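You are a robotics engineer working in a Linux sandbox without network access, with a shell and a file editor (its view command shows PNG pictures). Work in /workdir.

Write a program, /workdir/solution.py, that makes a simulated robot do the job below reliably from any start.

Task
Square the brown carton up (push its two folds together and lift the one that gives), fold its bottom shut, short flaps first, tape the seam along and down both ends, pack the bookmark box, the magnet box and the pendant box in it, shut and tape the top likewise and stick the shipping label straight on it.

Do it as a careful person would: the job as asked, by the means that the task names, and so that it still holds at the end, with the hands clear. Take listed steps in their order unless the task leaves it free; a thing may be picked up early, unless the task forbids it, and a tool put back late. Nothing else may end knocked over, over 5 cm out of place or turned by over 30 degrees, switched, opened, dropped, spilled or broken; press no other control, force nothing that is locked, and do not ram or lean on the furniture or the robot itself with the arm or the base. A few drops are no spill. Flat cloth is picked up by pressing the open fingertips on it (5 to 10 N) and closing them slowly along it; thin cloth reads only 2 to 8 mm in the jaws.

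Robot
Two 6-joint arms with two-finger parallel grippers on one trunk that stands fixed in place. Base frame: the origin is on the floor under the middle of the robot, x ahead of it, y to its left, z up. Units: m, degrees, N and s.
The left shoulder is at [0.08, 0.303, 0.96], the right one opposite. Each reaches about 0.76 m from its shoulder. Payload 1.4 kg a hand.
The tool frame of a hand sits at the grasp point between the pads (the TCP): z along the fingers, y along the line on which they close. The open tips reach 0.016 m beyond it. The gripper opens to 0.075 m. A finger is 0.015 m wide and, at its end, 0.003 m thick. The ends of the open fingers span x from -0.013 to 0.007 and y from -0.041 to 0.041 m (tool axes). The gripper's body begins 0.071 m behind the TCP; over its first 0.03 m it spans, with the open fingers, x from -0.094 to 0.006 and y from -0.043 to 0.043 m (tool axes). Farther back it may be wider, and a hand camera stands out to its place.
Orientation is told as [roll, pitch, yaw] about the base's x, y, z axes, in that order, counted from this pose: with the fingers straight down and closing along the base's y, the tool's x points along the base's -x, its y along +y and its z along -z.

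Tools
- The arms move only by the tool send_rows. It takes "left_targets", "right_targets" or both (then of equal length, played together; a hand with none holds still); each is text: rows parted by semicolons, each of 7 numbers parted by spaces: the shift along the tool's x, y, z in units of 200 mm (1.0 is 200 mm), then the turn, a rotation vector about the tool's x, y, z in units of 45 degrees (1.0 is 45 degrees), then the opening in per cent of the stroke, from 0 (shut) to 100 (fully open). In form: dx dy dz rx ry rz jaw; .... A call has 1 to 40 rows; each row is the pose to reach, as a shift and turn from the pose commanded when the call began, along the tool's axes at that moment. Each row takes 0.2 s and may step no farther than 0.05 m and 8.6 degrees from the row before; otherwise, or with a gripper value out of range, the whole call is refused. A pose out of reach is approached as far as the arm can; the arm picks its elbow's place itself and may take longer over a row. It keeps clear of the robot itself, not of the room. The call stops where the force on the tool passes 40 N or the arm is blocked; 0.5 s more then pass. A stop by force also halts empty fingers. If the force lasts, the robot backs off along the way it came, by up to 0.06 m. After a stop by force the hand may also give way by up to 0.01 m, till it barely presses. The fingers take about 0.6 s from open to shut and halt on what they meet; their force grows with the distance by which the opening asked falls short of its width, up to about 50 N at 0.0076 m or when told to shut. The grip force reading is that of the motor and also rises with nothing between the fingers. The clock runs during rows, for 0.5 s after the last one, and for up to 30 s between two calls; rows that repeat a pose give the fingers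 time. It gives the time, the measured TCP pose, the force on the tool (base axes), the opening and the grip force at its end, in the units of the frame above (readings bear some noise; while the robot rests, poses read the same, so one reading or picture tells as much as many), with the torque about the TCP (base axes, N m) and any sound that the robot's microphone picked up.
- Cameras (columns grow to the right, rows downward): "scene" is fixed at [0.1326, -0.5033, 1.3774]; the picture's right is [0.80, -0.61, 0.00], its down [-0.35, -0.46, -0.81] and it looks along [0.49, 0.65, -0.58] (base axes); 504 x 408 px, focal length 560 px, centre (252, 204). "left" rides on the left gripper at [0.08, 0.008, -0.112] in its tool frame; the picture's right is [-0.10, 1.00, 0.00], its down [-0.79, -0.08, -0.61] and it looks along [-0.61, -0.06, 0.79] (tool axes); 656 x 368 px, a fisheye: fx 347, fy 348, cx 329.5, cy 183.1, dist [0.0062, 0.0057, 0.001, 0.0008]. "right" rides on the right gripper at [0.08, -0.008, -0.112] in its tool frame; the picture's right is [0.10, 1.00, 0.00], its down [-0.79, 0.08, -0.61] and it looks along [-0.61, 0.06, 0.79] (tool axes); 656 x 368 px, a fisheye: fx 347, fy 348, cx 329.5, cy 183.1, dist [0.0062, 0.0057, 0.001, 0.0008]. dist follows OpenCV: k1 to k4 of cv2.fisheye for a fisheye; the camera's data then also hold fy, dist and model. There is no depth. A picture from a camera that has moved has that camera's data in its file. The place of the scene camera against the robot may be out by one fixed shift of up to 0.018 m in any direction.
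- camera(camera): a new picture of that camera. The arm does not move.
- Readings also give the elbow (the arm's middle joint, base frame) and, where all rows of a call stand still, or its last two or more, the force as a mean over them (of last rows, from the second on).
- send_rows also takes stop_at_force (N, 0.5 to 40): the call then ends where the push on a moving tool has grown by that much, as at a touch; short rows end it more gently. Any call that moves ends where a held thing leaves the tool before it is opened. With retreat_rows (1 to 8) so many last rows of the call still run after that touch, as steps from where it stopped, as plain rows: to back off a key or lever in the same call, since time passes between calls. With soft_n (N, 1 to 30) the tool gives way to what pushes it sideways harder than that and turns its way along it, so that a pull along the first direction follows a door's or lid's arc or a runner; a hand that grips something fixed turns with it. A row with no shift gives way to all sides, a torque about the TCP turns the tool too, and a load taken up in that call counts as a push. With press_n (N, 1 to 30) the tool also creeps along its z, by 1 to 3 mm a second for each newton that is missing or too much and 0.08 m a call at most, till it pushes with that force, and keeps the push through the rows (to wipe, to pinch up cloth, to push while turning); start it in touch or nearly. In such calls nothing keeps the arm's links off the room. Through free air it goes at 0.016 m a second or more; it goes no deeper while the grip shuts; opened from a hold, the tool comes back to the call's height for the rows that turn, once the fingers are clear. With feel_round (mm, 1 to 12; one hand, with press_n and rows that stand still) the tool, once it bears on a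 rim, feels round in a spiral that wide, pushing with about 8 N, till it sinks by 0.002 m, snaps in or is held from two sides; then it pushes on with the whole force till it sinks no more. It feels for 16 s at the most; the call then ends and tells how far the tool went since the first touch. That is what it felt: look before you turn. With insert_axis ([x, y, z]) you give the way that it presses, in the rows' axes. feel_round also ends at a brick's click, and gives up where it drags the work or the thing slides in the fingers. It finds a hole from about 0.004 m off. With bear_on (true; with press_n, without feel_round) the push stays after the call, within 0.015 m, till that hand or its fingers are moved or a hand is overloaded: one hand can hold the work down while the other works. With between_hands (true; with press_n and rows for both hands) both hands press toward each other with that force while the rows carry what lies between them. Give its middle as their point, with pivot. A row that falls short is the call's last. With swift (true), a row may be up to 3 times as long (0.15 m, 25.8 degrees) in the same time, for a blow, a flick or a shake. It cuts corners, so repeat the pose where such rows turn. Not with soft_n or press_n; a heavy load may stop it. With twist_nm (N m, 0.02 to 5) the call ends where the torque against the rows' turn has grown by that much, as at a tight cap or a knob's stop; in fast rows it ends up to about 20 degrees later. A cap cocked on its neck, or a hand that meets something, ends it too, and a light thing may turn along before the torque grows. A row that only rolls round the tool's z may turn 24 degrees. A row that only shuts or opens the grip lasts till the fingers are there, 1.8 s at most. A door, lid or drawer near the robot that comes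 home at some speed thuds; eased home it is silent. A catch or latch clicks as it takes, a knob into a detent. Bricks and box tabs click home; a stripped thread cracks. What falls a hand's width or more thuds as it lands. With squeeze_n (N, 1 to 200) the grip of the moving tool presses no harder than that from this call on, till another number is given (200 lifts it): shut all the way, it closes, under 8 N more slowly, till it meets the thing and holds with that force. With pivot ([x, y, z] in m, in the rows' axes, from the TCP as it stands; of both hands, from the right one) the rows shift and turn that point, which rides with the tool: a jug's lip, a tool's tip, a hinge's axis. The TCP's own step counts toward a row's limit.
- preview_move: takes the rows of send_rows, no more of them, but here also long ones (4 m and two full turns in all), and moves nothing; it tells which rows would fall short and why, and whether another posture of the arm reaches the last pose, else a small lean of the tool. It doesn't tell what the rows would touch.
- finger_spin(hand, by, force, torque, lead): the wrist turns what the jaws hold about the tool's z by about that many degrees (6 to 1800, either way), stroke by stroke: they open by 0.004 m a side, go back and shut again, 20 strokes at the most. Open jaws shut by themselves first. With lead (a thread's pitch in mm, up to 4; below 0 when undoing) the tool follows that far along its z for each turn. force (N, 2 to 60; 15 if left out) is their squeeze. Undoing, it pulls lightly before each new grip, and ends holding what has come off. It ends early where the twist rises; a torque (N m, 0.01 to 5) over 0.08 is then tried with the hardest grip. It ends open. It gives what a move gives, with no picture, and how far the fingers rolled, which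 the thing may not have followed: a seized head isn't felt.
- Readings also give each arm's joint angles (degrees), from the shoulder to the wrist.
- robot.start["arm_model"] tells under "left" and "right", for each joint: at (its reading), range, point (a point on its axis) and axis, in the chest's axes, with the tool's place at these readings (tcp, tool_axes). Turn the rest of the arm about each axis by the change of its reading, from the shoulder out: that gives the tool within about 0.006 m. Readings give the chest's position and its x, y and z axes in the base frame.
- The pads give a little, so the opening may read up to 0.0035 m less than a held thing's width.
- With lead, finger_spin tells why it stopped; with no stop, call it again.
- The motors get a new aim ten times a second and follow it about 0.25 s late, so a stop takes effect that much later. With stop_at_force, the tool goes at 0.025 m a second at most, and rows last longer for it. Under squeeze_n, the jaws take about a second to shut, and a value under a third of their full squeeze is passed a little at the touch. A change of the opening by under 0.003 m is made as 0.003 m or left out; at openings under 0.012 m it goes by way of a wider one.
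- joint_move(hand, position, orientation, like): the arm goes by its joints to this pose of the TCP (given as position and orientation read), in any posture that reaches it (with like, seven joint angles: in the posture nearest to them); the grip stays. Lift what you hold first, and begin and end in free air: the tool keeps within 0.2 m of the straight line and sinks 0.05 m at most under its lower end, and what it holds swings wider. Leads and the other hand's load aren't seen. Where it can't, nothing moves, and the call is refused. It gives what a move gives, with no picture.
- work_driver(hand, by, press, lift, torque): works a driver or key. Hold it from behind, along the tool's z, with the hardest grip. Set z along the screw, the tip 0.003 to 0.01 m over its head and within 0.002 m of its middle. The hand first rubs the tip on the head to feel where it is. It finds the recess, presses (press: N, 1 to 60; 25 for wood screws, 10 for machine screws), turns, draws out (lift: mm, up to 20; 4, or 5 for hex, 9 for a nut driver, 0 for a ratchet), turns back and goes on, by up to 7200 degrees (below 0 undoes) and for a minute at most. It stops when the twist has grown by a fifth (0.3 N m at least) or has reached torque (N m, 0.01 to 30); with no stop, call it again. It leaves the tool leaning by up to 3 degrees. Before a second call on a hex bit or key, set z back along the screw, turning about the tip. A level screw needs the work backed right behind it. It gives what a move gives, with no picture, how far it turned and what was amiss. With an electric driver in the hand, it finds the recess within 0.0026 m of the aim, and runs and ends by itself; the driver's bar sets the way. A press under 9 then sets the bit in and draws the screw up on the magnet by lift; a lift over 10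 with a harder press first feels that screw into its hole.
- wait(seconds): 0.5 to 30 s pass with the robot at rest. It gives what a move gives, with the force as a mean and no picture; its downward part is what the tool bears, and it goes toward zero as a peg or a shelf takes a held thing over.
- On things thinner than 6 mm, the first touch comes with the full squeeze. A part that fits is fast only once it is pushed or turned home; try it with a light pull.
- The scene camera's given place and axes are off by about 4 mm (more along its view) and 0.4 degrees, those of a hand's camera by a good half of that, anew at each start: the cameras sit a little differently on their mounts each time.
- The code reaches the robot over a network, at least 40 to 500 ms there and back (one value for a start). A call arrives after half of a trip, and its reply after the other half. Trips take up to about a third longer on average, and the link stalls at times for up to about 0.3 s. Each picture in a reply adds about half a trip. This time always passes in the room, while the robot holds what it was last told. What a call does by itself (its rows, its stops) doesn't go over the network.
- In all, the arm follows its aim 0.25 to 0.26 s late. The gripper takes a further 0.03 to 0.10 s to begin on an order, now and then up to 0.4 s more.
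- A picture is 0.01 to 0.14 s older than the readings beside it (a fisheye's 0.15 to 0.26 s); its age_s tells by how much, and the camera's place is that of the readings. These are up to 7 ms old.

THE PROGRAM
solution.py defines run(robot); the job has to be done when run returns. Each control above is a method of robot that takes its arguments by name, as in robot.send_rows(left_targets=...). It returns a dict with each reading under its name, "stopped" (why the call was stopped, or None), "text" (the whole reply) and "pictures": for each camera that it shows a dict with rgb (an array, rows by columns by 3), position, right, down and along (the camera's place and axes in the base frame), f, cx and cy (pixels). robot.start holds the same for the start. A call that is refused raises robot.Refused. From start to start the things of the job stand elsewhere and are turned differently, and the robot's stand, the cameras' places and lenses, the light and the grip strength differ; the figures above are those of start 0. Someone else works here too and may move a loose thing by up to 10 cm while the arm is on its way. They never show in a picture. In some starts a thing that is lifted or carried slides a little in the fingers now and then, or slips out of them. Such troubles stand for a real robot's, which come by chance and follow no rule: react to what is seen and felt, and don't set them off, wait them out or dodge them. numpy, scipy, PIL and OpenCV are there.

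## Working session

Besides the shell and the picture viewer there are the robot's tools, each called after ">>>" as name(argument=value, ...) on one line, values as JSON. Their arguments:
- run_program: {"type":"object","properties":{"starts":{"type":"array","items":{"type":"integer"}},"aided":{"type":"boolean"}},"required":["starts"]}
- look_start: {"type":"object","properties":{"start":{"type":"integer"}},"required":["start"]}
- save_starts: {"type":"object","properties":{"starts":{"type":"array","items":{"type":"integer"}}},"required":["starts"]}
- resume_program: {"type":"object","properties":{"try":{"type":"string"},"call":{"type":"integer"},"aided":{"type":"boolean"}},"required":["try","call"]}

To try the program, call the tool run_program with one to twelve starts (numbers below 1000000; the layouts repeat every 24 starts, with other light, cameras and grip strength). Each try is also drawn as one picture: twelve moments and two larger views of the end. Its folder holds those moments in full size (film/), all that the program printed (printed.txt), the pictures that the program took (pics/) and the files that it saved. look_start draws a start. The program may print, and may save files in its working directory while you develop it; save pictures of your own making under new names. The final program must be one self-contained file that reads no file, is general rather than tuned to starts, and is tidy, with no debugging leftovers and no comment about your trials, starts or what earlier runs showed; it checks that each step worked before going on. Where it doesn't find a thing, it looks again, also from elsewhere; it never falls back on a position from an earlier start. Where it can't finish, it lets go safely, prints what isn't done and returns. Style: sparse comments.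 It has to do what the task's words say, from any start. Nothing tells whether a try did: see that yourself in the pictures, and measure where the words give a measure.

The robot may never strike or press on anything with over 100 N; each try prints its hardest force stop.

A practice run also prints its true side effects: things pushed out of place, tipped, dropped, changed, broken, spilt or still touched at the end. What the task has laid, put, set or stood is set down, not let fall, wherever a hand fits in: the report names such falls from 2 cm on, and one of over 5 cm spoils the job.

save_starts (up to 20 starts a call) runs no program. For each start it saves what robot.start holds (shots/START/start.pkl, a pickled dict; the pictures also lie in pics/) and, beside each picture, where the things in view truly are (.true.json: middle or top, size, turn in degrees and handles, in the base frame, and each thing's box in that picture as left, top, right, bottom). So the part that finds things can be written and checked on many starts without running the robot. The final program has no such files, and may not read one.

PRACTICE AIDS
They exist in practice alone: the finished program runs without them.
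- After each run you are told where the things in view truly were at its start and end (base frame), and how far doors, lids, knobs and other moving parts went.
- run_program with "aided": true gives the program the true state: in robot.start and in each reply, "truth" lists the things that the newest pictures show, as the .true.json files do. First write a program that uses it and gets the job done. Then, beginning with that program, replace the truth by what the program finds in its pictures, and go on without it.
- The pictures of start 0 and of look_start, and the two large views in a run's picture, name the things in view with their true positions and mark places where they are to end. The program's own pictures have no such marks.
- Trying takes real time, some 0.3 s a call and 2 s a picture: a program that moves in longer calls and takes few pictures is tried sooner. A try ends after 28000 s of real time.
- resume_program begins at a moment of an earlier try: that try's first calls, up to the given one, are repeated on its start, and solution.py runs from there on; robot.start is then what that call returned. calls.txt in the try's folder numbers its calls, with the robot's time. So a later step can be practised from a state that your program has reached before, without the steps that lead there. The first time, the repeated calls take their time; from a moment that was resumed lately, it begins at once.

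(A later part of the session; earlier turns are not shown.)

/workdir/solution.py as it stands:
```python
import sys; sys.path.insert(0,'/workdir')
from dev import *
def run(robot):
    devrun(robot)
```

```bash
cd /workdir && cat go.sh && cat build.py && cat dry.py | head -150
```

```text
#!/bin/bash
# go.sh [rundir tag [upto]]
cd /workdir
if [ -z "$1" ]; then A=""; else R=$(basename $(ls -d runs/$1_* | head -1)); [ -n "$4" ] && R=$1_start$4; A=",('$R','$2'),${3:-99}"; python3 -c "
import sys; sys.path.insert(0,'/workdir')
from dev import *
print('$R call',pickle.load(open('/workdir/runs/$R/state_$2.pkl','rb'))[0])"; fi
cat > solution.py <<E
import sys; sys.path.insert(0,'/workdir')
from dev import *
def run(robot):
    devrun(robot$A)
E
import glob, ast, re, builtins
parts=[''.join(l for l in open(f) if '# DEBUG' not in l).strip('\n') for f in sorted(glob.glob('/workdir/src/*.py'))]
head='"""Square up, shut, tape, pack and label a carton with two arms."""\n'
text=head+'\n\n\n'.join(parts)+'\n'
tree=ast.parse(text)
open('/workdir/solution.py','w').write(text)
names=[n.id for n in ast.walk(tree) if isinstance(n,ast.Name) and isinstance(n.ctx,ast.Load)]+[n.attr for n in ast.walk(tree) if isinstance(n,ast.Attribute) and isinstance(n.ctx,ast.Load)]
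defined=[n.name for n in ast.walk(tree) if isinstance(n,(ast.FunctionDef,ast.ClassDef))]+[n.id for n in ast.walk(tree) if isinstance(n,ast.Name) and isinstance(n.ctx,ast.Store)]+[n.attr for n in ast.walk(tree) if isinstance(n,ast.Attribute) and isinstance(n.ctx,ast.Store)]
print('unused',sorted(set(defined)-set(names)-{'_','run','__init__'}))
args=[n.arg for n in ast.walk(tree) if isinstance(n,ast.arg)]+[n.name for n in ast.walk(tree) if isinstance(n,ast.ExceptHandler)]+[a.asname or a.name for n in ast.walk(tree) if isinstance(n,(ast.Import,ast.ImportFrom)) for a in n.names]
print('undefined',sorted({n.id for n in ast.walk(tree) if isinstance(n,ast.Name)}-set(defined)-set(args)-set(dir(builtins))))
for f in ast.walk(tree):
    if isinstance(f,ast.FunctionDef):
        st={n.id for n in ast.walk(f) if isinstance(n,ast.Name) and isinstance(n.ctx,ast.Store)}|{a.arg for a in f.args.args}
        ld={n.id for n in ast.walk(f) if isinstance(n,ast.Name) and isinstance(n.ctx,ast.Load)}
        if st-ld-{'_','self'}: print('  local unused',f.name,st-ld-{'_','self'})
print(text.count('\n'),'lines; longest',max(map(len,text.splitlines())))
# kinematic dry run of the whole job without vision: finds Python errors and planning failures
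from dev import *
import dev, io, contextlib
from multiprocessing import Pool
L=pickle.load(open('layouts.pkl','rb'))
class Bot:
    def __init__(s,n):
        s.start=pickle.load(open(f'shots/{n}/start.pkl','rb')); s.n=0; s.t=0; s.width=0; s.hold=set()
        s.T={h:rest_pose(h) for h in HANDS}; s.o=dict.fromkeys(HANDS,0.0); s.start=dict(s.start,**s.reply())
    def reply(s):
        r={'stopped':None,'text':'','t':s.t,'heard':'rip'}
        for h in HANDS: r.update({h+'_position':s.T[h][:3,3],h+'_orientation':to_rpy(s.T[h][:3,:3]),h+'_opening':s.o[h],h+'_force':[0,0,0]})
        return r
    def wait(s,seconds): s.t+=seconds; s.n+=1; return s.reply()
    def send_rows(s,**k):
        s.n+=1; rows=0
        for h in HANDS:
            if h+'_targets' in k:
                R=k[h+'_targets'].split(';'); rows=len(R); x=np.array(R[-1].split(),float); assert rows<=40
                s.T[h]=s.T[h]@pose(x[:3]*0.2,expm(np.radians(x[3:6]*45))); want=x[6]*0.00075
                if want>0: s.o[h]=want; s.hold.discard(h)
                elif rows==7 and len(set(r.strip() for r in R))==1 and 'squeeze_n' in k: s.o[h]=s.width; s.hold.add(h)
                elif h not in s.hold: s.o[h]=0
        s.t+=rows*0.2+0.9; return s.reply()
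class V:
    def __init__(s,T,name): s.T=T; s.name=name
class Dry(Job):
    def __init__(s,n):
        Job.__init__(s,Bot(n)); l=L[n]; s.rig.look=lambda c,d=None:V(s.rig.at.get(c,np.eye(4))@pose(CAMERA),c)
        s.boxes=dict(l['boxes']); s.label=l['label']; s.carton=l['carton']; s.edge=l['edge']
        s.gun=l['gun'] if l['gun'] is not None else flat_pose(s.edge[0,3]+0.24,min(-0.4,apply(s.carton,(0.26,0,0))[1]-0.12),0); s.widen()
    def survey(s): pass
    def seek(s,finder,name,hand,target,views=(),**w):
        if not views and not s.view_from(hand,target,**w): print('NOVIEW',name,hand)
        if name=='carton': return (V(None,hand),s.carton,0.0)
        if name.endswith(' box'): s.rig.robot.width=BOXES[name[:-4]][1][1]; return s.boxes[name[:-4]]
        s.rig.robot.width={'tape gun':0.0218,'label':0.0003}.get(name,0)
        return {'tape gun':s.gun,'label':s.label,'flat carton':s.carton}.get(name,True)
    def feel_table(s,poses): return both(lambda h:(0,0))
    def recognise(s,*f):
        s.carton=s.station; s.view_carton('right',None); s.view_carton('left',None); s.set_carton(s.station,TALL if TALL in f else LYING if s.form is UPTURNED else OPEN)
    def tape_lies(s,*a): return True
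    def lies_inside(s,name): s.view_from("right", apply(s.carton,(0,0,0.05)), (0.3, 0.36), (72, 90), show=apply(s.carton, INSIDE)); return True
    def meet_wall(s,a,h,l,f): s.roll((a,h,l,f,0 if a>0 else 180)); return a,True
    def roll(s,*k): Job.roll(s,*k); s.k=k[-1]; return True
    def roller(s): return vec(s.k[0],0,s.k[1]) if hasattr(s,'k') else np.zeros(3)
dev.white_at=lambda *a:True; dev.report=lambda j:None; dev.find_flat=lambda v:None
_k=[0]
def _fl(v,T,*r): return None if r else T
dev.fit_label=_fl
def one(n):
    buf=io.StringIO(); t=time.time(); res='ok'
    with contextlib.redirect_stdout(buf):
        j=Dry(n)
        try:
            for name,step in j.steps(): print('STEP',name); j.attempt(step)
            res+=' D %s'%err(j.bending,None)
        except Failed as e: res=f'FAILED in {name}: {e} '+' '.join(f.name for f in traceback.extract_tb(e.__traceback__)[2:])
        except Exception: res=' '.join(f'{f.name}:{f.lineno}' for f in traceback.extract_tb(sys.exc_info()[2])[2:])+' '+repr(sys.exc_info()[1])
    odd=[];step=''
    for l in buf.getvalue().splitlines():
        if l.startswith('STEP'): step=l[5:14]
        elif 'slid' in l: res+=' slid %.0f %.0f'%(lambda g:(g[0]*1000,g[1]))(eval(l.split('slid')[1].split(')')[0]+')'))
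        elif 'label (' in l: res+=' '+l.split('label')[1].split('|')[0]
        elif 'OUT OF' in l or 'NOVIEW' in l or 'trouble' in l: odd.append(step+':'+l)
    return f'{n:2d} cpu {time.time()-t:.0f} sim {j.rig.robot.t:.0f} calls {j.rig.robot.n} {res}'+(f'\n     {len(odd)} odd: {odd[0]} .. {odd[-1]}' if odd else '')
if __name__=='__main__':
  with Pool(2) as p:
    for s in p.imap(one,[int(a) for a in sys.argv[1:]] or range(24)): print(s,flush=True)
```

```bash
cd /workdir && cat src/m_job.py
```

```text
# ---------------------------------------------------------------- the carton

def both(function):
    return {h: function(h) for h in HANDS}


class Job(Gun):
    def choose_station(self):
        """The carton's place for folding, taping and packing."""
        fixed = self.blocks("carton", "gun", *BOXES)
        body = np.array([(x, y, 0.02, 0.001) for x in np.linspace(-HALF_L, HALF_L, 7) for y in np.linspace(-HALF_W, HALF_W, 5)])
        boxes = [lying(T, BOXES[name][1]) for name, T in self.boxes.items()]

        def score(C):
            deck, there = UPTURNED.height, placed(C, body)
            rooms = [room(h, on_short_flap(C, h, deck, 160, 4), on_long_flap(C, h, deck, 0, off=0.015)) for h in HANDS]
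            rooms += [room("left", astride(C, deck + 0.08)), room("right", *packing_way(C, "bookmark", -7))]
            gun = placed(rolling(C, -0.126, 0.05, 80), GUN_BALLS)
            need = min(min(rooms) * 0.002, self.on_table(there), beside(there, fixed) - 0.02, beside(gun, fixed), 0.02)
            return need + 0.3 * min(beside(there, boxes) - 0.03, 0) - 0.02 * norm(C[:2, 3] - (0.43, -0.13))

        spots = [flat_pose(x, y, yaw) for x in np.arange(0.42, 0.5, 0.01) for y in np.arange(-0.16, -0.065, 0.01) for yaw in (-89, -85)]
        self.station, value = first_good(spots, score, 1)
        if value < -0.03:
            raise Failed("there is no place to work on the carton")

    def plan_sliding(self):
        """A pose of the flat carton in which both hands get at its folds, and their poses for sliding it there."""
        C, fixed = self.carton, self.blocks("carton", "gun", *BOXES)

        def score(F):
            return min(self.slack(h, [before_fold(F, h, z) for z in (0.008, 0.05)], fixed) for h in HANDS)

        def press_for(hand, places):
            options = [on_flat(hand, along, across, pitch) for pitch in (8, 16) for across in (-0.03, -0.07) for along in places]
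            return first_good(options, lambda press: self.slack(hand, [blend(C, F, s) @ press for s in (0, 0.5, 1)], fixed), 0.015)[0]

        if score(C) > 0.008:
            return C, {}
        F = first_good([blend(C, self.station @ pose((-0.03, 0.02, 0)), s) for s in (0.25, 0.4, 0.55, 0.7, 0.85, 1)], score, 0.02)[0]
        return F, {"left": press_for("left", (-0.04, 0.0)), "right": press_for("right", (0.19, 0.15))}

    def plan_squaring(self, C):
        """Choose where the raised carton is bent over; returns the room that the squaring takes."""
        fixed, ahead = self.blocks("carton", "gun", *BOXES), self.station @ pose((0, 0.036, 0))
        leaning = np.array([(x, y, z, 0.005) for x, z in ((-0.2, 0.09), (-0.11, 0.01), (0, 0.01)) for y in (-0.12, 0, 0.12)])

        def score(D):
            right = [at_fold(D, "right", *fold_at(86))] + [on_ridge(D, a, 6) for a in (88, 134)]
            return min(self.slack("right", right, fixed), self.slack("left", leaving_fold(D), fixed), beside(placed(D, leaning), fixed),
                       *[self.slack(h, [on_end(D, h, -0.036, HALF_W, 25, off=0.025)], BODY) for h in HANDS])

        within = sorted((C @ pose((s, 0, 0)) for s in np.arange(0.05, 0.111, 0.02)), key=lambda D: gap(D, ahead)[0])
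        D = self.bending = first_good([blend(D, ahead, s) for s in (0, 0.25, 0.5, 0.75, 1) for D in within], score, 0.012)[0]
        tube = D @ pose((0, -0.036, 0))
        return ([Block(blend(C, D, s), (HALF_L, FLAP_END - 0.005, 0.1)) for s in (0.5, 1)] + [Block(D, (0.13, 0.11, 0.1))]
                + [footprint(C, h, before_fold(C, h, 0.008)) for h in HANDS]
                + [Block(blend(tube, self.station, s), (HALF_L + 0.012, HALF_W + 0.015, 0.1)) for s in (0, 0.25, 0.5, 0.75)])

    def make_room(self):
        for _ in range(4):
            self.choose_station()
            C, (F, presses) = self.carton, self.plan_sliding()
            keep_out = self.plan_squaring(F) + [Block(self.station, (HALF_L + 0.02, HALF_W + 0.025, 0.1))]
            for way in [blend(C, F, s) for s in (0.5, 1) if presses]:
                keep_out += [Block(way @ pose(FLAT_BULK[0]), FLAT_BULK[1])] + [footprint(way, h, way @ presses[h]) for h in HANDS]
            self.rest("left")
            if self.gun_home is None:
                self.locate_gun(self.gun @ TURNING)
                self.gun_home = self.gun
            self.gun_turned = self.gun_spot(keep_out)
            self.turn_gun(self.gun_turned)
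            self.clear_table(keep_out)
            if self.find_flat_again() < 0.02:
                if not presses:
                    return
                self.drag(self.carton, F, presses, 6)
                self.carton = F
                self.find_flat_again()
                print("   slid", gap(C, F), gap(self.carton, F))  # DEBUG
        raise Failed("the flat carton does not come to lie within reach")

    def find_flat_again(self):
        before, found = self.carton, []
        self.bulk, self.form, self.shear = FLAT_BULK, None, 88.0
        for h in HANDS:
            if apart(self.partner(h), arm_balls(h, at_fold(before, h, 0.075, 0.2), 0)) < 0.05:
                self.rest(other(h))
            near = at_fold(self.carton, h, 0.075 + 0.15 * MIRROR[h], 0.12)
            found.append(self.seek(lambda views: find_flat(views[-1:]), "flat carton", h, apply(self.carton, FLAT_BULK[0]),
                                   distances=(0.28, 0.36), near=near))
        self.carton = blend(*found, 0.5)
        return gap(before, self.carton)[0]

    def feel_table(self, poses):
        """How far above or below these poses each hand meets the table: as measured, and as commanded."""
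        rig, found = self.rig, {}
        rig.move(speed=0.06, **{h: up(T, 0.012) for h, T in poses.items()})
        rig.move(speed=0.02, hold=1, **{h: up(T, 0.008) for h, T in poses.items()})
        first = both(lambda h: (rig.at[h][2, 3] - rig.cmd[h][2, 3], rig.force(h)[2]))
        for height in np.arange(0.007, -0.018, -0.0012):
            todo = [h for h in poses if h not in found]
            if not todo:
                return found
            rig.move(hold=1, **{h: up(poses[h], height) for h in todo})
            for h in todo:
                lag, force = np.subtract((rig.at[h][2, 3] - rig.cmd[h][2, 3], rig.force(h)[2]), first[h])
                if lag > 0.0012 and force > 2 or force > 7:
                    found[h] = (rig.at[h][2, 3] - poses[h][2, 3], height)
        raise Failed("the table is not felt")

    def reach_folds(self, angle):
        """Bring the hands over the folds, and once more if the flat carton seems to have moved meanwhile."""
        for check in (self.form is None, False):
            for h in HANDS:
                self.travel(h, before_fold(self.carton, h, 0.05, angle), jaw=0.0)
            seen = find_flat([self.rig.look("scene")]) if check else None
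            if seen is None or gap(seen, self.carton)[0] < 0.025:
                return
            print("   seems moved", gap(seen, self.carton))  # DEBUG
            if self.find_flat_again() > 0.02:
                self.make_room()

    def raise_fold(self, hardest, rise):
        """Push the folds together and lift the right one till the end walls stand; tells whether it gave."""
        flat = self.form is None
        first = 2 if flat else 90 - self.shear
        self.reach_folds(first)
        rig, C, D = self.rig, self.carton, self.bending
        felt = self.feel_table({h: before_fold(C, h, 0, first) for h in HANDS[:1 + flat]})
        print("   felt", felt)  # DEBUG
        C = C @ pose((-0.011, 0, 0))
        level = {"left": felt["left"][1] + 0.001, "right": felt["right"][0] + 0.0063 + rise if flat else 0.0}
        crease = level["right"]

        def at_folds(F, angle, lifted=0.0, slack=0.0):
            along, height = fold_at(angle)
            return {"left": at_fold(F, "left", FOLD_A, level["left"] + lifted, lifted * 400),
                    "right": at_fold(F, "right", along + slack, level["right"] + height)}

        def clamp(*stages, speed=0.03):
            paths = both(lambda h: [])
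            for angle, force, *rest in stages:
                F, lifted = rest or (C, 0)
                along, height = fold_at(angle)
                push, poses = unit(F[:3, 0] * (along + 0.11) + EZ * height) * force, at_folds(F, angle, lifted)
                for h, load in (("left", push * (1, 1, 0)), ("right", -push)):
                    paths[h].append(pushing(h, poses[h], (load, apply(poses[h], (0.007, 0, 0.016)))))
            stop = rig.move(speed=speed, hold=2, **paths)
            st(rig, str(stages[-1][:2])); rig.look("scene"); print("      ", angles())  # DEBUG
            return stop, norm(apply(rig.at["left"], TIP) - apply(rig.at["right"], TIP))

        for slack in (0.025, 0.023):
            rig.move(speed=0.03, hold=1, **at_folds(C, first, slack=slack))
            level["right"] = crease - (rig.at["right"][2, 3] - rig.cmd["right"][2, 3])
        clamp((first, 0))
        if flat:
            stop, span = clamp((2, 7))
            for force in np.linspace(8, hardest, 5):
                stop = stop or clamp((8, force))[0]
            if not stop:
                stop, shorter = clamp((14, 17), (20, 12), (30, 9), (35, 7), speed=0.05)
            if stop or shorter > span - 0.008:
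                clamp((8, 6), (2, 3), speed=0.05)
                rig.move(**both(lambda h: [before_fold(self.carton, h, z) for z in (0.01, 0.05)]))
                self.set_carton(self.carton, TUBE)
                return False
        clamp(*[stage for stage in ((40, 6), (50, 5), (60, 4), (70, 3), (80, 3), (86, 3)) if stage[0] > first], speed=0.06)
        clamp((86, 1.5, C, 0.012))
        clamp(*[(86, 2.5, blend(C, D, s), 0.012) for s in (0.25, 0.5, 0.75, 1)], speed=0.05)
        rig.move(right=[on_ridge(D, 88, 4), on_ridge(D, 97, 6)], speed=0.04, hold=2)
        rig.move(left=leaving_fold(D))
        self.set_carton(D, TUBE)
        return True

    def bend_over(self, seconds):
        """Bend the walls' creases well past square, so that they spring back to it."""
        rig, C = self.rig, self.carton
        rig.move(right=[on_ridge(C, a, 6) for a in (105, 115, 125, 134)], speed=0.05)
        rig.wait(seconds)
        rig.move(right=[on_ridge(C, a, 3) for a in (125, 115, 105)] + [on_ridge(C, 95, 0), up(on_ridge(C, 92, 0), 0.04)], speed=0.05)

    def square(self):
        for hardest, rise in ((26, 0), (26, 0.0015), (22, -0.001), (26, 0.0025), (28, 0), (26, 0.001)):
            if self.raise_fold(hardest, rise):
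                self.bend_over(20)
            if self.form is TUBE:
                self.measure("right", "left")
                if self.shear < 12:
                    return
            if self.shear > 78 and self.find_flat_again() > 0.02:
                self.make_room()
        raise Failed("the carton does not square up")

    def hinge(self, keys, force, weight):
        """Take the carton between two fingertips and lead them through keys of (frame, across, height, pitch)."""
        def eased(hand, frame, across, height, pitch):
            options = [pitch + more for more in sorted(range(-40, 33, 4), key=abs)]
            pitch, value = first_good(options, lambda p: self.slack(hand, [on_end(frame, hand, across, height, p, off=0.025)], BODY), 0.008)
            if value < 0:
                raise Failed("the carton stands out of reach")
            return frame, hand, across, height, pitch

        rig, ways = self.rig, both(lambda h: [eased(h, *key) for key in keys])
        print("   pitches", [[k[4] for k in way] for way in ways.values()])  # DEBUG
        for h in HANDS:
            self.travel(h, on_end(*ways[h][0], off=0.025), jaw=0.0)
        rig.move(speed=0.04, hold=2, **both(lambda h: [on_end(*ways[h][0], off=0.002), on_end(*ways[h][0], force)]))
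        st(rig, "squeezed")  # DEBUG
        if len(keys) > 6: rig.move(speed=0.06, hold=2, **both(lambda h: [on_end(*key, force, 0, weight) for key in ways[h][1:5]])); rig.look("scene"); report(self); st(rig, "top"); ways = both(lambda h: ways[h][4:])  # DEBUG
        rig.move(speed=0.06, hold=2, **both(lambda h: [on_end(*key, force, 0, weight) for key in ways[h][1:-1]]))
        rig.move(speed=0.03, hold=1, **both(lambda h: on_end(*ways[h][-1], force / 3)))
        rig.move(speed=0.05, **both(lambda h: [on_end(*ways[h][-1], off=off) for off in (0.003, 0.03)]))

    def stand_up(self):
        """Lift the tube off-centre, so that it swings bottom up, and set it on its top flaps."""
        keys = ((0, HALF_W, 30), (0, 0.13, 30), (0.1, 0.17, 30), (0.3, 0.195, 28), (0.5, 0.2, 25), (1, 0.19, 20), (1, 0.174, 20), (1, 0.168, 20))
        for force in (7, 6, 8, 5):
            # The right fingertip grips a little higher, so that the squeeze works against the creases' spring.
            start, end = self.carton @ pose((0.0027, -0.036, 0), rot(EY, -2)), self.station @ flat_pose(0, 0, 2, 0)
            self.hinge([(blend(start, end, s), 0, height, pitch) for s, height, pitch in keys], force, 1.2)
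            self.recognise(TALL, TUBE)
            if self.form is TALL:
                return self.settle()
            self.measure(*HANDS)
        raise Failed("the carton does not stand up")

    def rack(self):
        """Squeeze the standing tube back into square."""
        shear = self.shear
        E = self.carton @ flat_pose(0, 0, -shear / 2, 0)
        for h in HANDS:
            self.travel(h, racking(E, h, shear, off=0.025), jaw=0.0)
        for keys in (((shear, 0), (shear, 2), (0, 4)), ((0, 0), (0, 0, 0.03))):
            self.rig.move(speed=0.03, hold=4, **both(lambda h: [racking(E, h, *key) for key in keys]))
            st(self.rig, "racked"); self.rig.look("scene"); report(self)  # DEBUG
        self.carton = E

    def astray(self):
        off = gap(self.carton, self.station)
        return off[0] > 0.02 or off[1] > 6

    def settle(self):
        """Measure the carton, and bring it back into square and to its station if need be."""
        for _ in range(6):
            found = self.measure(*HANDS)
            if self.form is TALL and self.shear > 11:
                self.rack()
                continue
            if not self.astray():
                return found
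            height, lift = (0.085, 0.0) if self.form in (OPEN, SHUT, AJAR[SHUT]) else (0.16, 0.01)
            keys = ((self.carton, 0), (self.carton, lift), (self.station, lift), (self.station, 0), (self.station, 0))
            self.hinge([(C, 0, height + z, 20) for C, z in keys], 7, 1.2 if lift else 0)
            self.carton = self.station
        raise Failed("the carton does not stay in its place")

    def fold_short_flaps(self, deck, seconds):
        """Both together, as far past level as the contents allow, so that they spring back to it."""
        rig, C = self.rig, self.carton

        def reached(hand):
            return min(range(45, 161, 5), key=lambda a: norm(apply(on_short_flap(C, hand, deck, a), TIP) - apply(rig.at[hand], TIP)))

        for h in HANDS:
            self.travel(h, on_short_flap(C, h, deck, 0, off=0.025), jaw=0.0)
< truncated lines 267-282 >
...ef at(hand, angle, force=0.0):
            return on_long_flap(C @ pose((0, -0.003 * angle / 90, 0)), hand, deck, angle, force)

        for h in ("right", "left"):
            self.travel(h, up(on_long_flap(C, h, deck, 0, off=0.015), 0.035), jaw=0.0)
        rig.move(speed=0.05, **both(lambda h: [on_long_flap(C, h, deck, 0, off=off) for off in (0.015, 0.002)]))
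        marks = np.arange(-10, 105, 1.0)
        tips = [np.array([apply(at(h, a), TIP) for a in marks]) for h in hands]
        angle, peak, forces = 20.0 if holder else 0.0, 0.0, np.full(len(hands), 3.0)
        if holder:
            rig.move(speed=0.05, **both(lambda h: at(h, 25)))
            rig.move(speed=0.04, hold=2, **{holder: [at(holder, a, 2) for a in (40, 55, 70, 85)] + [at(holder, 90, 12)]})
            st(rig, "held"); rig.look("scene"); report(self)  # DEBUG
        for _ in range(26):
            goal = min(angle + (9 if 20 < angle < 50 else 12), 93)
            if rig.move(speed=0.05, hold=1, **{h: at(h, goal, force) for h, force in zip(hands, forces)}):
                break
            each = marks[[np.linalg.norm(way - apply(rig.at[h], TIP), axis=1).argmin() for h, way in zip(hands, tips)]]
            rig.look("scene"); print(f"     goal {goal:.0f} F {forces.round(1)}", each, angles())  # DEBUG
            peak, lags = max(peak, forces.mean()), goal - each - 3
            forces = np.clip(forces + 0.2 * lags + 0.12 * lags.mean(), 2, 11)
            if not holder and (forces.mean() < peak / 2 - 0.5 or angle > 55 and forces[1] > forces[0] + 2):
                angle = min(angle, 70)
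                break
            angle = each.min()
            if angle > 84:
                break
        if angle > 78:
            rig.wait(8)
        back = [a for a in (75, 60, 45) if a < angle or holder] + [min(angle, 35)]
        rig.move(speed=0.06, **both(lambda h: [at(h, a if h == holder else min(a, angle)) for a in back]
                                    + [up(on_long_flap(C, h, deck, back[-1], off=0.015), 0.04)]))
        return angle

    def shut(self, form, angle=0.0):
        """Fold the flaps of one face; the short ones are passed over once the long ones stand at an angle."""
        holder = None
        for seconds in (20, 30, 30, 30, 30, 30):
            if angle < 20:
                self.fold_short_flaps(form.height, seconds)
            C, last = self.carton, self.fold_long_flaps(form.height, holder)
            angle = max(angle, last)
            self.set_carton(C, AJAR[form])
            if last <= 78:
                self.bulk = ((0, 0, form.half[2] + 0.037), form.half + (0, 0, 0.037))
            self.measure(*HANDS)
            if last > 78 and not self.astray():
                return
            # The carton slides toward the hand whose flap gives first.
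            holder = HANDS[int((inv(C) @ self.carton)[1, 3] > 0)] if angle > 45 else None
            print("   holder", holder, (inv(C) @ self.carton)[:2, 3])  # DEBUG
            self.settle()
        raise Failed("the flaps do not fold down")

    def tape_lies(self, found, hand, line, side, need):
        """Whether tape covers a line on the carton; looks more closely if the pictures at hand don't show it."""
        if any(tape_share(view, C, *line) > need for view, C in found):
            return True
        points, views = apply(self.carton, chain(*line[:2], 6)), []
        for _ in range(2):
            views += self.view_from(hand, points.mean(0), (0.24, 0.32), (55, 90) if side[2] else (25, 50),
                                    avoid=views, show=points, side=side)
            if views and tape_share(views[-1], self.carton, *line) > need:
                return True
        return False

    def tails_lie(self, found):
        return all(self.tape_lies([(view, C)], view.name, tail_line(self.form, view.name), -inward(C, view.name), 0.6)
                   for view, C in found)

    def seam_lies(self, found, deck):
        return self.tape_lies(found, "right", seam_line(deck), EZ, 0.85)

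    def seal(self, form):
        for attempt in range(6):
            if attempt or self.form is not form:
                self.tape(form)
            if self.form is form or self.seam_lies(self.settle(), form.height):
                self.set_carton(self.carton, form)
                found = self.settle()
                if self.seam_lies(found, form.height) and self.tails_lie(found):
                    return
            elif attempt % 2:
                self.shut(form, 45)
        raise Failed("the tape does not stay on the seam")

    def turn_over(self):
        """Lift the carton off-centre twice: it swings onto its far side, and from there onto its bottom."""
        S = self.station
        for _ in range(5):
            C = self.carton
            if self.form is UPTURNED:
                self.hinge([(C, -0.055, 0.115, 25), (C, -0.05, 0.145, 25), (C, -0.04, 0.175, 25), (C, -0.03, 0.192, 25),
                            (S, 0.022, 0.192, 25), (S, 0.03, 0.17, 25), (S, 0.0255, 0.14, 25), (S, 0.0255, 0.129, 25)], 5, 1.2)
            else:
                self.hinge([(C, -0.009, 0.0725, 32), (C, -0.009, 0.1, 32), (C, -0.005, 0.125, 32), (C, 0, 0.145, 30),
                            (S, -0.012, 0.145, 18), (S, -0.006, 0.105, 18), (S, -0.006, 0.093, 18)], 5, 1.2)
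            self.recognise(UPTURNED, LYING, OPEN)
            if self.form is OPEN and self.feels_open():
                return self.settle()
            if self.form is OPEN:
                self.recognise(UPTURNED, LYING)
            self.measure(*HANDS)
        raise Failed("the carton does not turn over")

    def feels_open(self):
        """Whether the fingertips go in at the carton's top."""
        above, _, inside = [up(T, 0.02) for T in packing_way(self.carton, "bookmark", -7)[:3]]
        self.rest("left")
        self.travel("right", above, jaw=0.0)
        stop = self.rig.move(right=inside, speed=0.05, options={"stop_at_force": 9})
        st(self.rig, "feel", ["right"])  # DEBUG
        went_in = not stop and self.rig.at["right"][2, 3] < inside[2, 3] + 0.015
        self.rig.move(right=above)
        return went_in

    def recognise(self, *forms):
        """Tell from its outline and its tape which way up the carton stands near its station."""
        half = np.max([form.half for form in forms], 0) + (0.012, 0.03, 0.005)

        def guess(form):
            fits = [find_carton(view, form, near) for view in views]
            # Bottom up and upright have one outline; bottom up has to show its tape.
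            merit = 10 * math.log(outline_cover(views, form, near)) - 0.25 * (form is UPTURNED)
            for view, (C, _, share) in zip(views, fits):
                merit += share + (0.5 * tape_share(view, C, *tail_line(form, view.name), 1.14) if form in TAILS else 0)
            print("   merit", round(merit, 2))  # DEBUG
            return merit, blend(fits[0][0], fits[1][0], 0.5), form

        found = self.station
        for _ in range(2):
            self.carton = near = found
            self.form, self.bulk = forms[0], ((0, 0, half[2]), half)
            views = [self.view_carton(h, lambda views: views[-1]) for h in ("right", "left")]
            _, found, form = highest(map(guess, forms))
            if gap(near, found)[0] < 0.04:
                break
        self.set_carton(found, form)
        report(self)  # DEBUG

    def label_grasp(self, C):
        """How the left hand can peel the label off and lay it on a carton at C, and with how much room."""
        blocks = self.blocks("label", "carton") + [Block(up(C, SHUT.half[2]), SHUT.half + 0.003)]

        def score(grasp):
            return min(self.slack("left", peeling(self.label, *grasp), blocks, LABEL_JAW),
                       self.slack("left", laying(C, *grasp[:2]), self.blocks("carton")))

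        return first_good([(side, twist, pitch, roll) for twist in (0, -12, 12, -24, 24) for side in (-1, 1)
                           for pitch, roll in ((30, 0), (30, 8), (30, -8), (24, 0))], score, 0.01)

    def take_label(self):
        """Peel the label off its feeder; returns the poses for laying it."""
        rig, first = self.rig, None
        for _ in range(5):
            old = self.label
            self.label = self.seek(lambda views: find_label(views, old[:3, 3]), "label", "left", apply(old, (0, 0, FEEDER_TOP)),
                                   distances=(0.2, 0.26), near=up(peeling(old, *self.label_grasp(self.carton)[0])[2], 0.06))
            grasp, value = self.label_grasp(self.carton)
            if gap(old, self.label)[0] > 0.025 or value < -0.004:
                continue
            self.travel("left", peeling(self.label, *grasp)[0], jaw=LABEL_JAW)
            close = fit_label([self.snapshot("left")], self.label)
            print("   label", grasp, value, None if close is None else (inv(self.label) @ close)[:3, 3])  # DEBUG
            if close is None or gap(close, self.label)[0] > 0.02:
                continue
            # A label that is part way out droops, and is gripped deeper.
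            first = close if first is None else first
            way = peeling(close @ pose(EX * np.clip((inv(close) @ first)[0, 3] / 2, 0, 0.02)), *grasp)
            rig.move(left=way[1:3], speed=0.04, hold=2)
            rig.play({"left": [(way[2], max(0.0, LABEL_JAW - 0.004 * k)) for k in range(1, 14)]}, squeeze_n=200)
            st(rig, "shut", ["left"]); self.snapshot("left")  # DEBUG
            rig.move(left=way[3:], speed=0.04)
            if fit_label([self.snapshot("left")], close, (12, 8, 5, 3)) is None:
                return laying(self.carton, *grasp[:2])
        raise Failed("the label cannot be taken")

    def lay_label(self):
        rig, C, way = self.rig, self.carton, self.take_label()
        R = first_good([end_axes(C, "right", 25, pitch) for pitch in (8, 16, 24)],
                       lambda R: room("right", *[tip_at(apply(C, LABEL_PLACE + (x, -0.02, 0.07)), R) for x in (-0.04, 0.14)]), 4)[0]

        def dab(along, across, height, force=0.0):
            point = apply(C, LABEL_PLACE + (along, across, height))
            return pushing("right", tip_at(point, R), (-EZ * force, point))

        self.travel("right", dab(0.14, 0, 0.07), jaw=0.0)
        self.load["left"] = np.array([(x, 0, z, 0.025) for x in (-0.02, 0.02) for z in (0.03, 0.07, 0.1)])
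        self.travel("left", way[0])
        self.load["left"] = None
        rig.move(left=way[1:4], speed=0.03, hold=2)
        rig.move(right=[dab(0.03, 0, 0.025), dab(0.03, 0, 0.003), dab(0.03, 0, 0, 5)], speed=0.05, hold=2)
        rig.release("left", 0.008)
        rig.move(left=way[4:], speed=0.04)
        self.rest("left")
        dabs = [dab(0.03, 0, 0.01)]
        for along, across in ((0, 0), (-0.04, 0.02), (-0.04, -0.02), (0, -0.02), (0.042, -0.02), (0.042, 0.02), (0, 0.02)):
            dabs += [dab(along, across, 0.008), dab(along, across, 0, 6), dab(along, across, 0, 6), dab(along, across, 0.008)]
        rig.move(right=dabs + [dab(0.08, 0, 0.06)], speed=0.05)

    def label_place(self):
        """Where the carton leaves the left hand room for the label."""
        blocks = self.blocks("carton")
        rim = np.array([(x, y, 0.03, 0.001) for x in np.linspace(-HALF_L, HALF_L, 9) for y in np.linspace(-HALF_W, HALF_W, 7)])

        def score(C):
            hands = [self.slack(h, [on_end(C, h, 0, 0.085, 20, off=0.03)], blocks) for h in HANDS]
            need = 1.0 if C is self.carton else min(beside(placed(C, rim), blocks), self.on_table(placed(C, rim)) + 0.025, *hands)
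            return min(need, self.label_grasp(C)[1]) if need > 0 else -0.5

        moves = sorted(itertools.product((0, 0.04, 0.08, 0.11, 0.14), (0, 0.03, -0.03), (0, 10, -10, 20, -20)),
                       key=lambda m: math.hypot(m[0], m[1], m[2] * 0.003))
        return first_good([self.carton] + [self.station @ flat_pose(*m, 0) for m in moves], score, 0.012)[0]

    def stick_label(self):
        for _ in range(3):
            place = self.label_place()
            if place is not self.carton:
                self.station = place
                self.settle()
            self.rest("right")
            self.measure("left")
            self.lay_label()
            middle, views = apply(self.carton, LABEL_PLACE), []
            for _ in range(2):
                views += self.view_from("right", middle, elevations=(65, 90), avoid=views)
                if views and white_at(views[-1], middle):
                    return
        raise Failed("the label does not stay on the carton")

    def recover(self):
        """Find the thing that has slipped from the fingers."""
        hand, name = self.carried[:2]
        below = self.rig.at[hand][:3, 3] * (1, 1, 0) + EZ * TABLE
        self.load[hand], self.carried = None, None
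        self.back_off()
        self.rest(other(hand))
        if name == "gun":
            self.gun = self.hunt(find_gun, "tape gun", below)
        elif not (self.form is OPEN and self.lies_inside(name)):
            self.boxes[name] = self.hunt(lambda views: find_box(views, name), name + " box", below)

    def attempt(self, step):
        for _ in range(4):
            try:
                return step()
            except Slipped:
                print("  SLIPPED", self.carried and self.carried[1], self.rig.at["right"][:3, 3])  # DEBUG
                self.recover()
        raise Failed("things keep slipping from the fingers")

    def let_go(self):
        self.back_off()
        if self.carried and self.carried[1] == "gun":
            self.put_gun(self.carried[2])
        elif self.carried:
            self.set_down(*self.carried)
        self.rest("right", "left")

    def steps(self):
        yield "finding the things", self.survey
        yield "making room", self.make_room
        yield "squaring the carton up", self.square
        yield "standing it bottom up", self.stand_up
        yield "shutting its bottom", lambda: self.shut(UPTURNED)
        yield "taping its bottom", lambda: self.seal(UPTURNED)
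        yield "turning it over", self.turn_over
        for name in BOXES:
            yield f"packing the {name} box", lambda name=name: self.pack(name)
        yield "shutting its top", lambda: (self.settle(), self.shut(SHUT))
        yield "taping its top", lambda: self.seal(SHUT)
        yield "putting the tape gun back", lambda: self.turn_gun(self.gun_home)
        yield "sticking the label on", self.stick_label
        yield "clearing the hands", lambda: self.rest("right", "left")


def run(robot):
    job = Job(robot)
    steps = list(job.steps())
    try:
        while steps:
            job.attempt(steps[0][1])
            steps.pop(0)
    except Exception as reason:
        print(f"Stopped: {reason}. Not done: {', '.join(name for name, _ in steps)}.")
        try:
            job.let_go()
        except Exception as reason:
            print(f"The hands are not clear: {reason}.")
```

```bash
cd /workdir && (python3 dry.py 0 5 23 > dry.out 2>&1; cat dry.out); ./go.sh; cat solution.py
```

```text
 0 cpu 35 sim 841 calls 334 ok D (472 -80 -84)  (-1, 0, 30, 0) 0.047794988257395574 [0. 0. 0.]
 5 cpu 38 sim 865 calls 349 ok D (459 -128 -99) slid 58 14  (-1, 0, 30, 0) 0.047794988257395574 [0. 0. 0.]
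23 cpu 38 sim 847 calls 342 ok D (475 -189 -85)  (-1, 0, 30, 0) 0.04402335323078875 [0. 0. 0.]
import sys; sys.path.insert(0,'/workdir')
from dev import *
def run(robot):
    devrun(robot)
```

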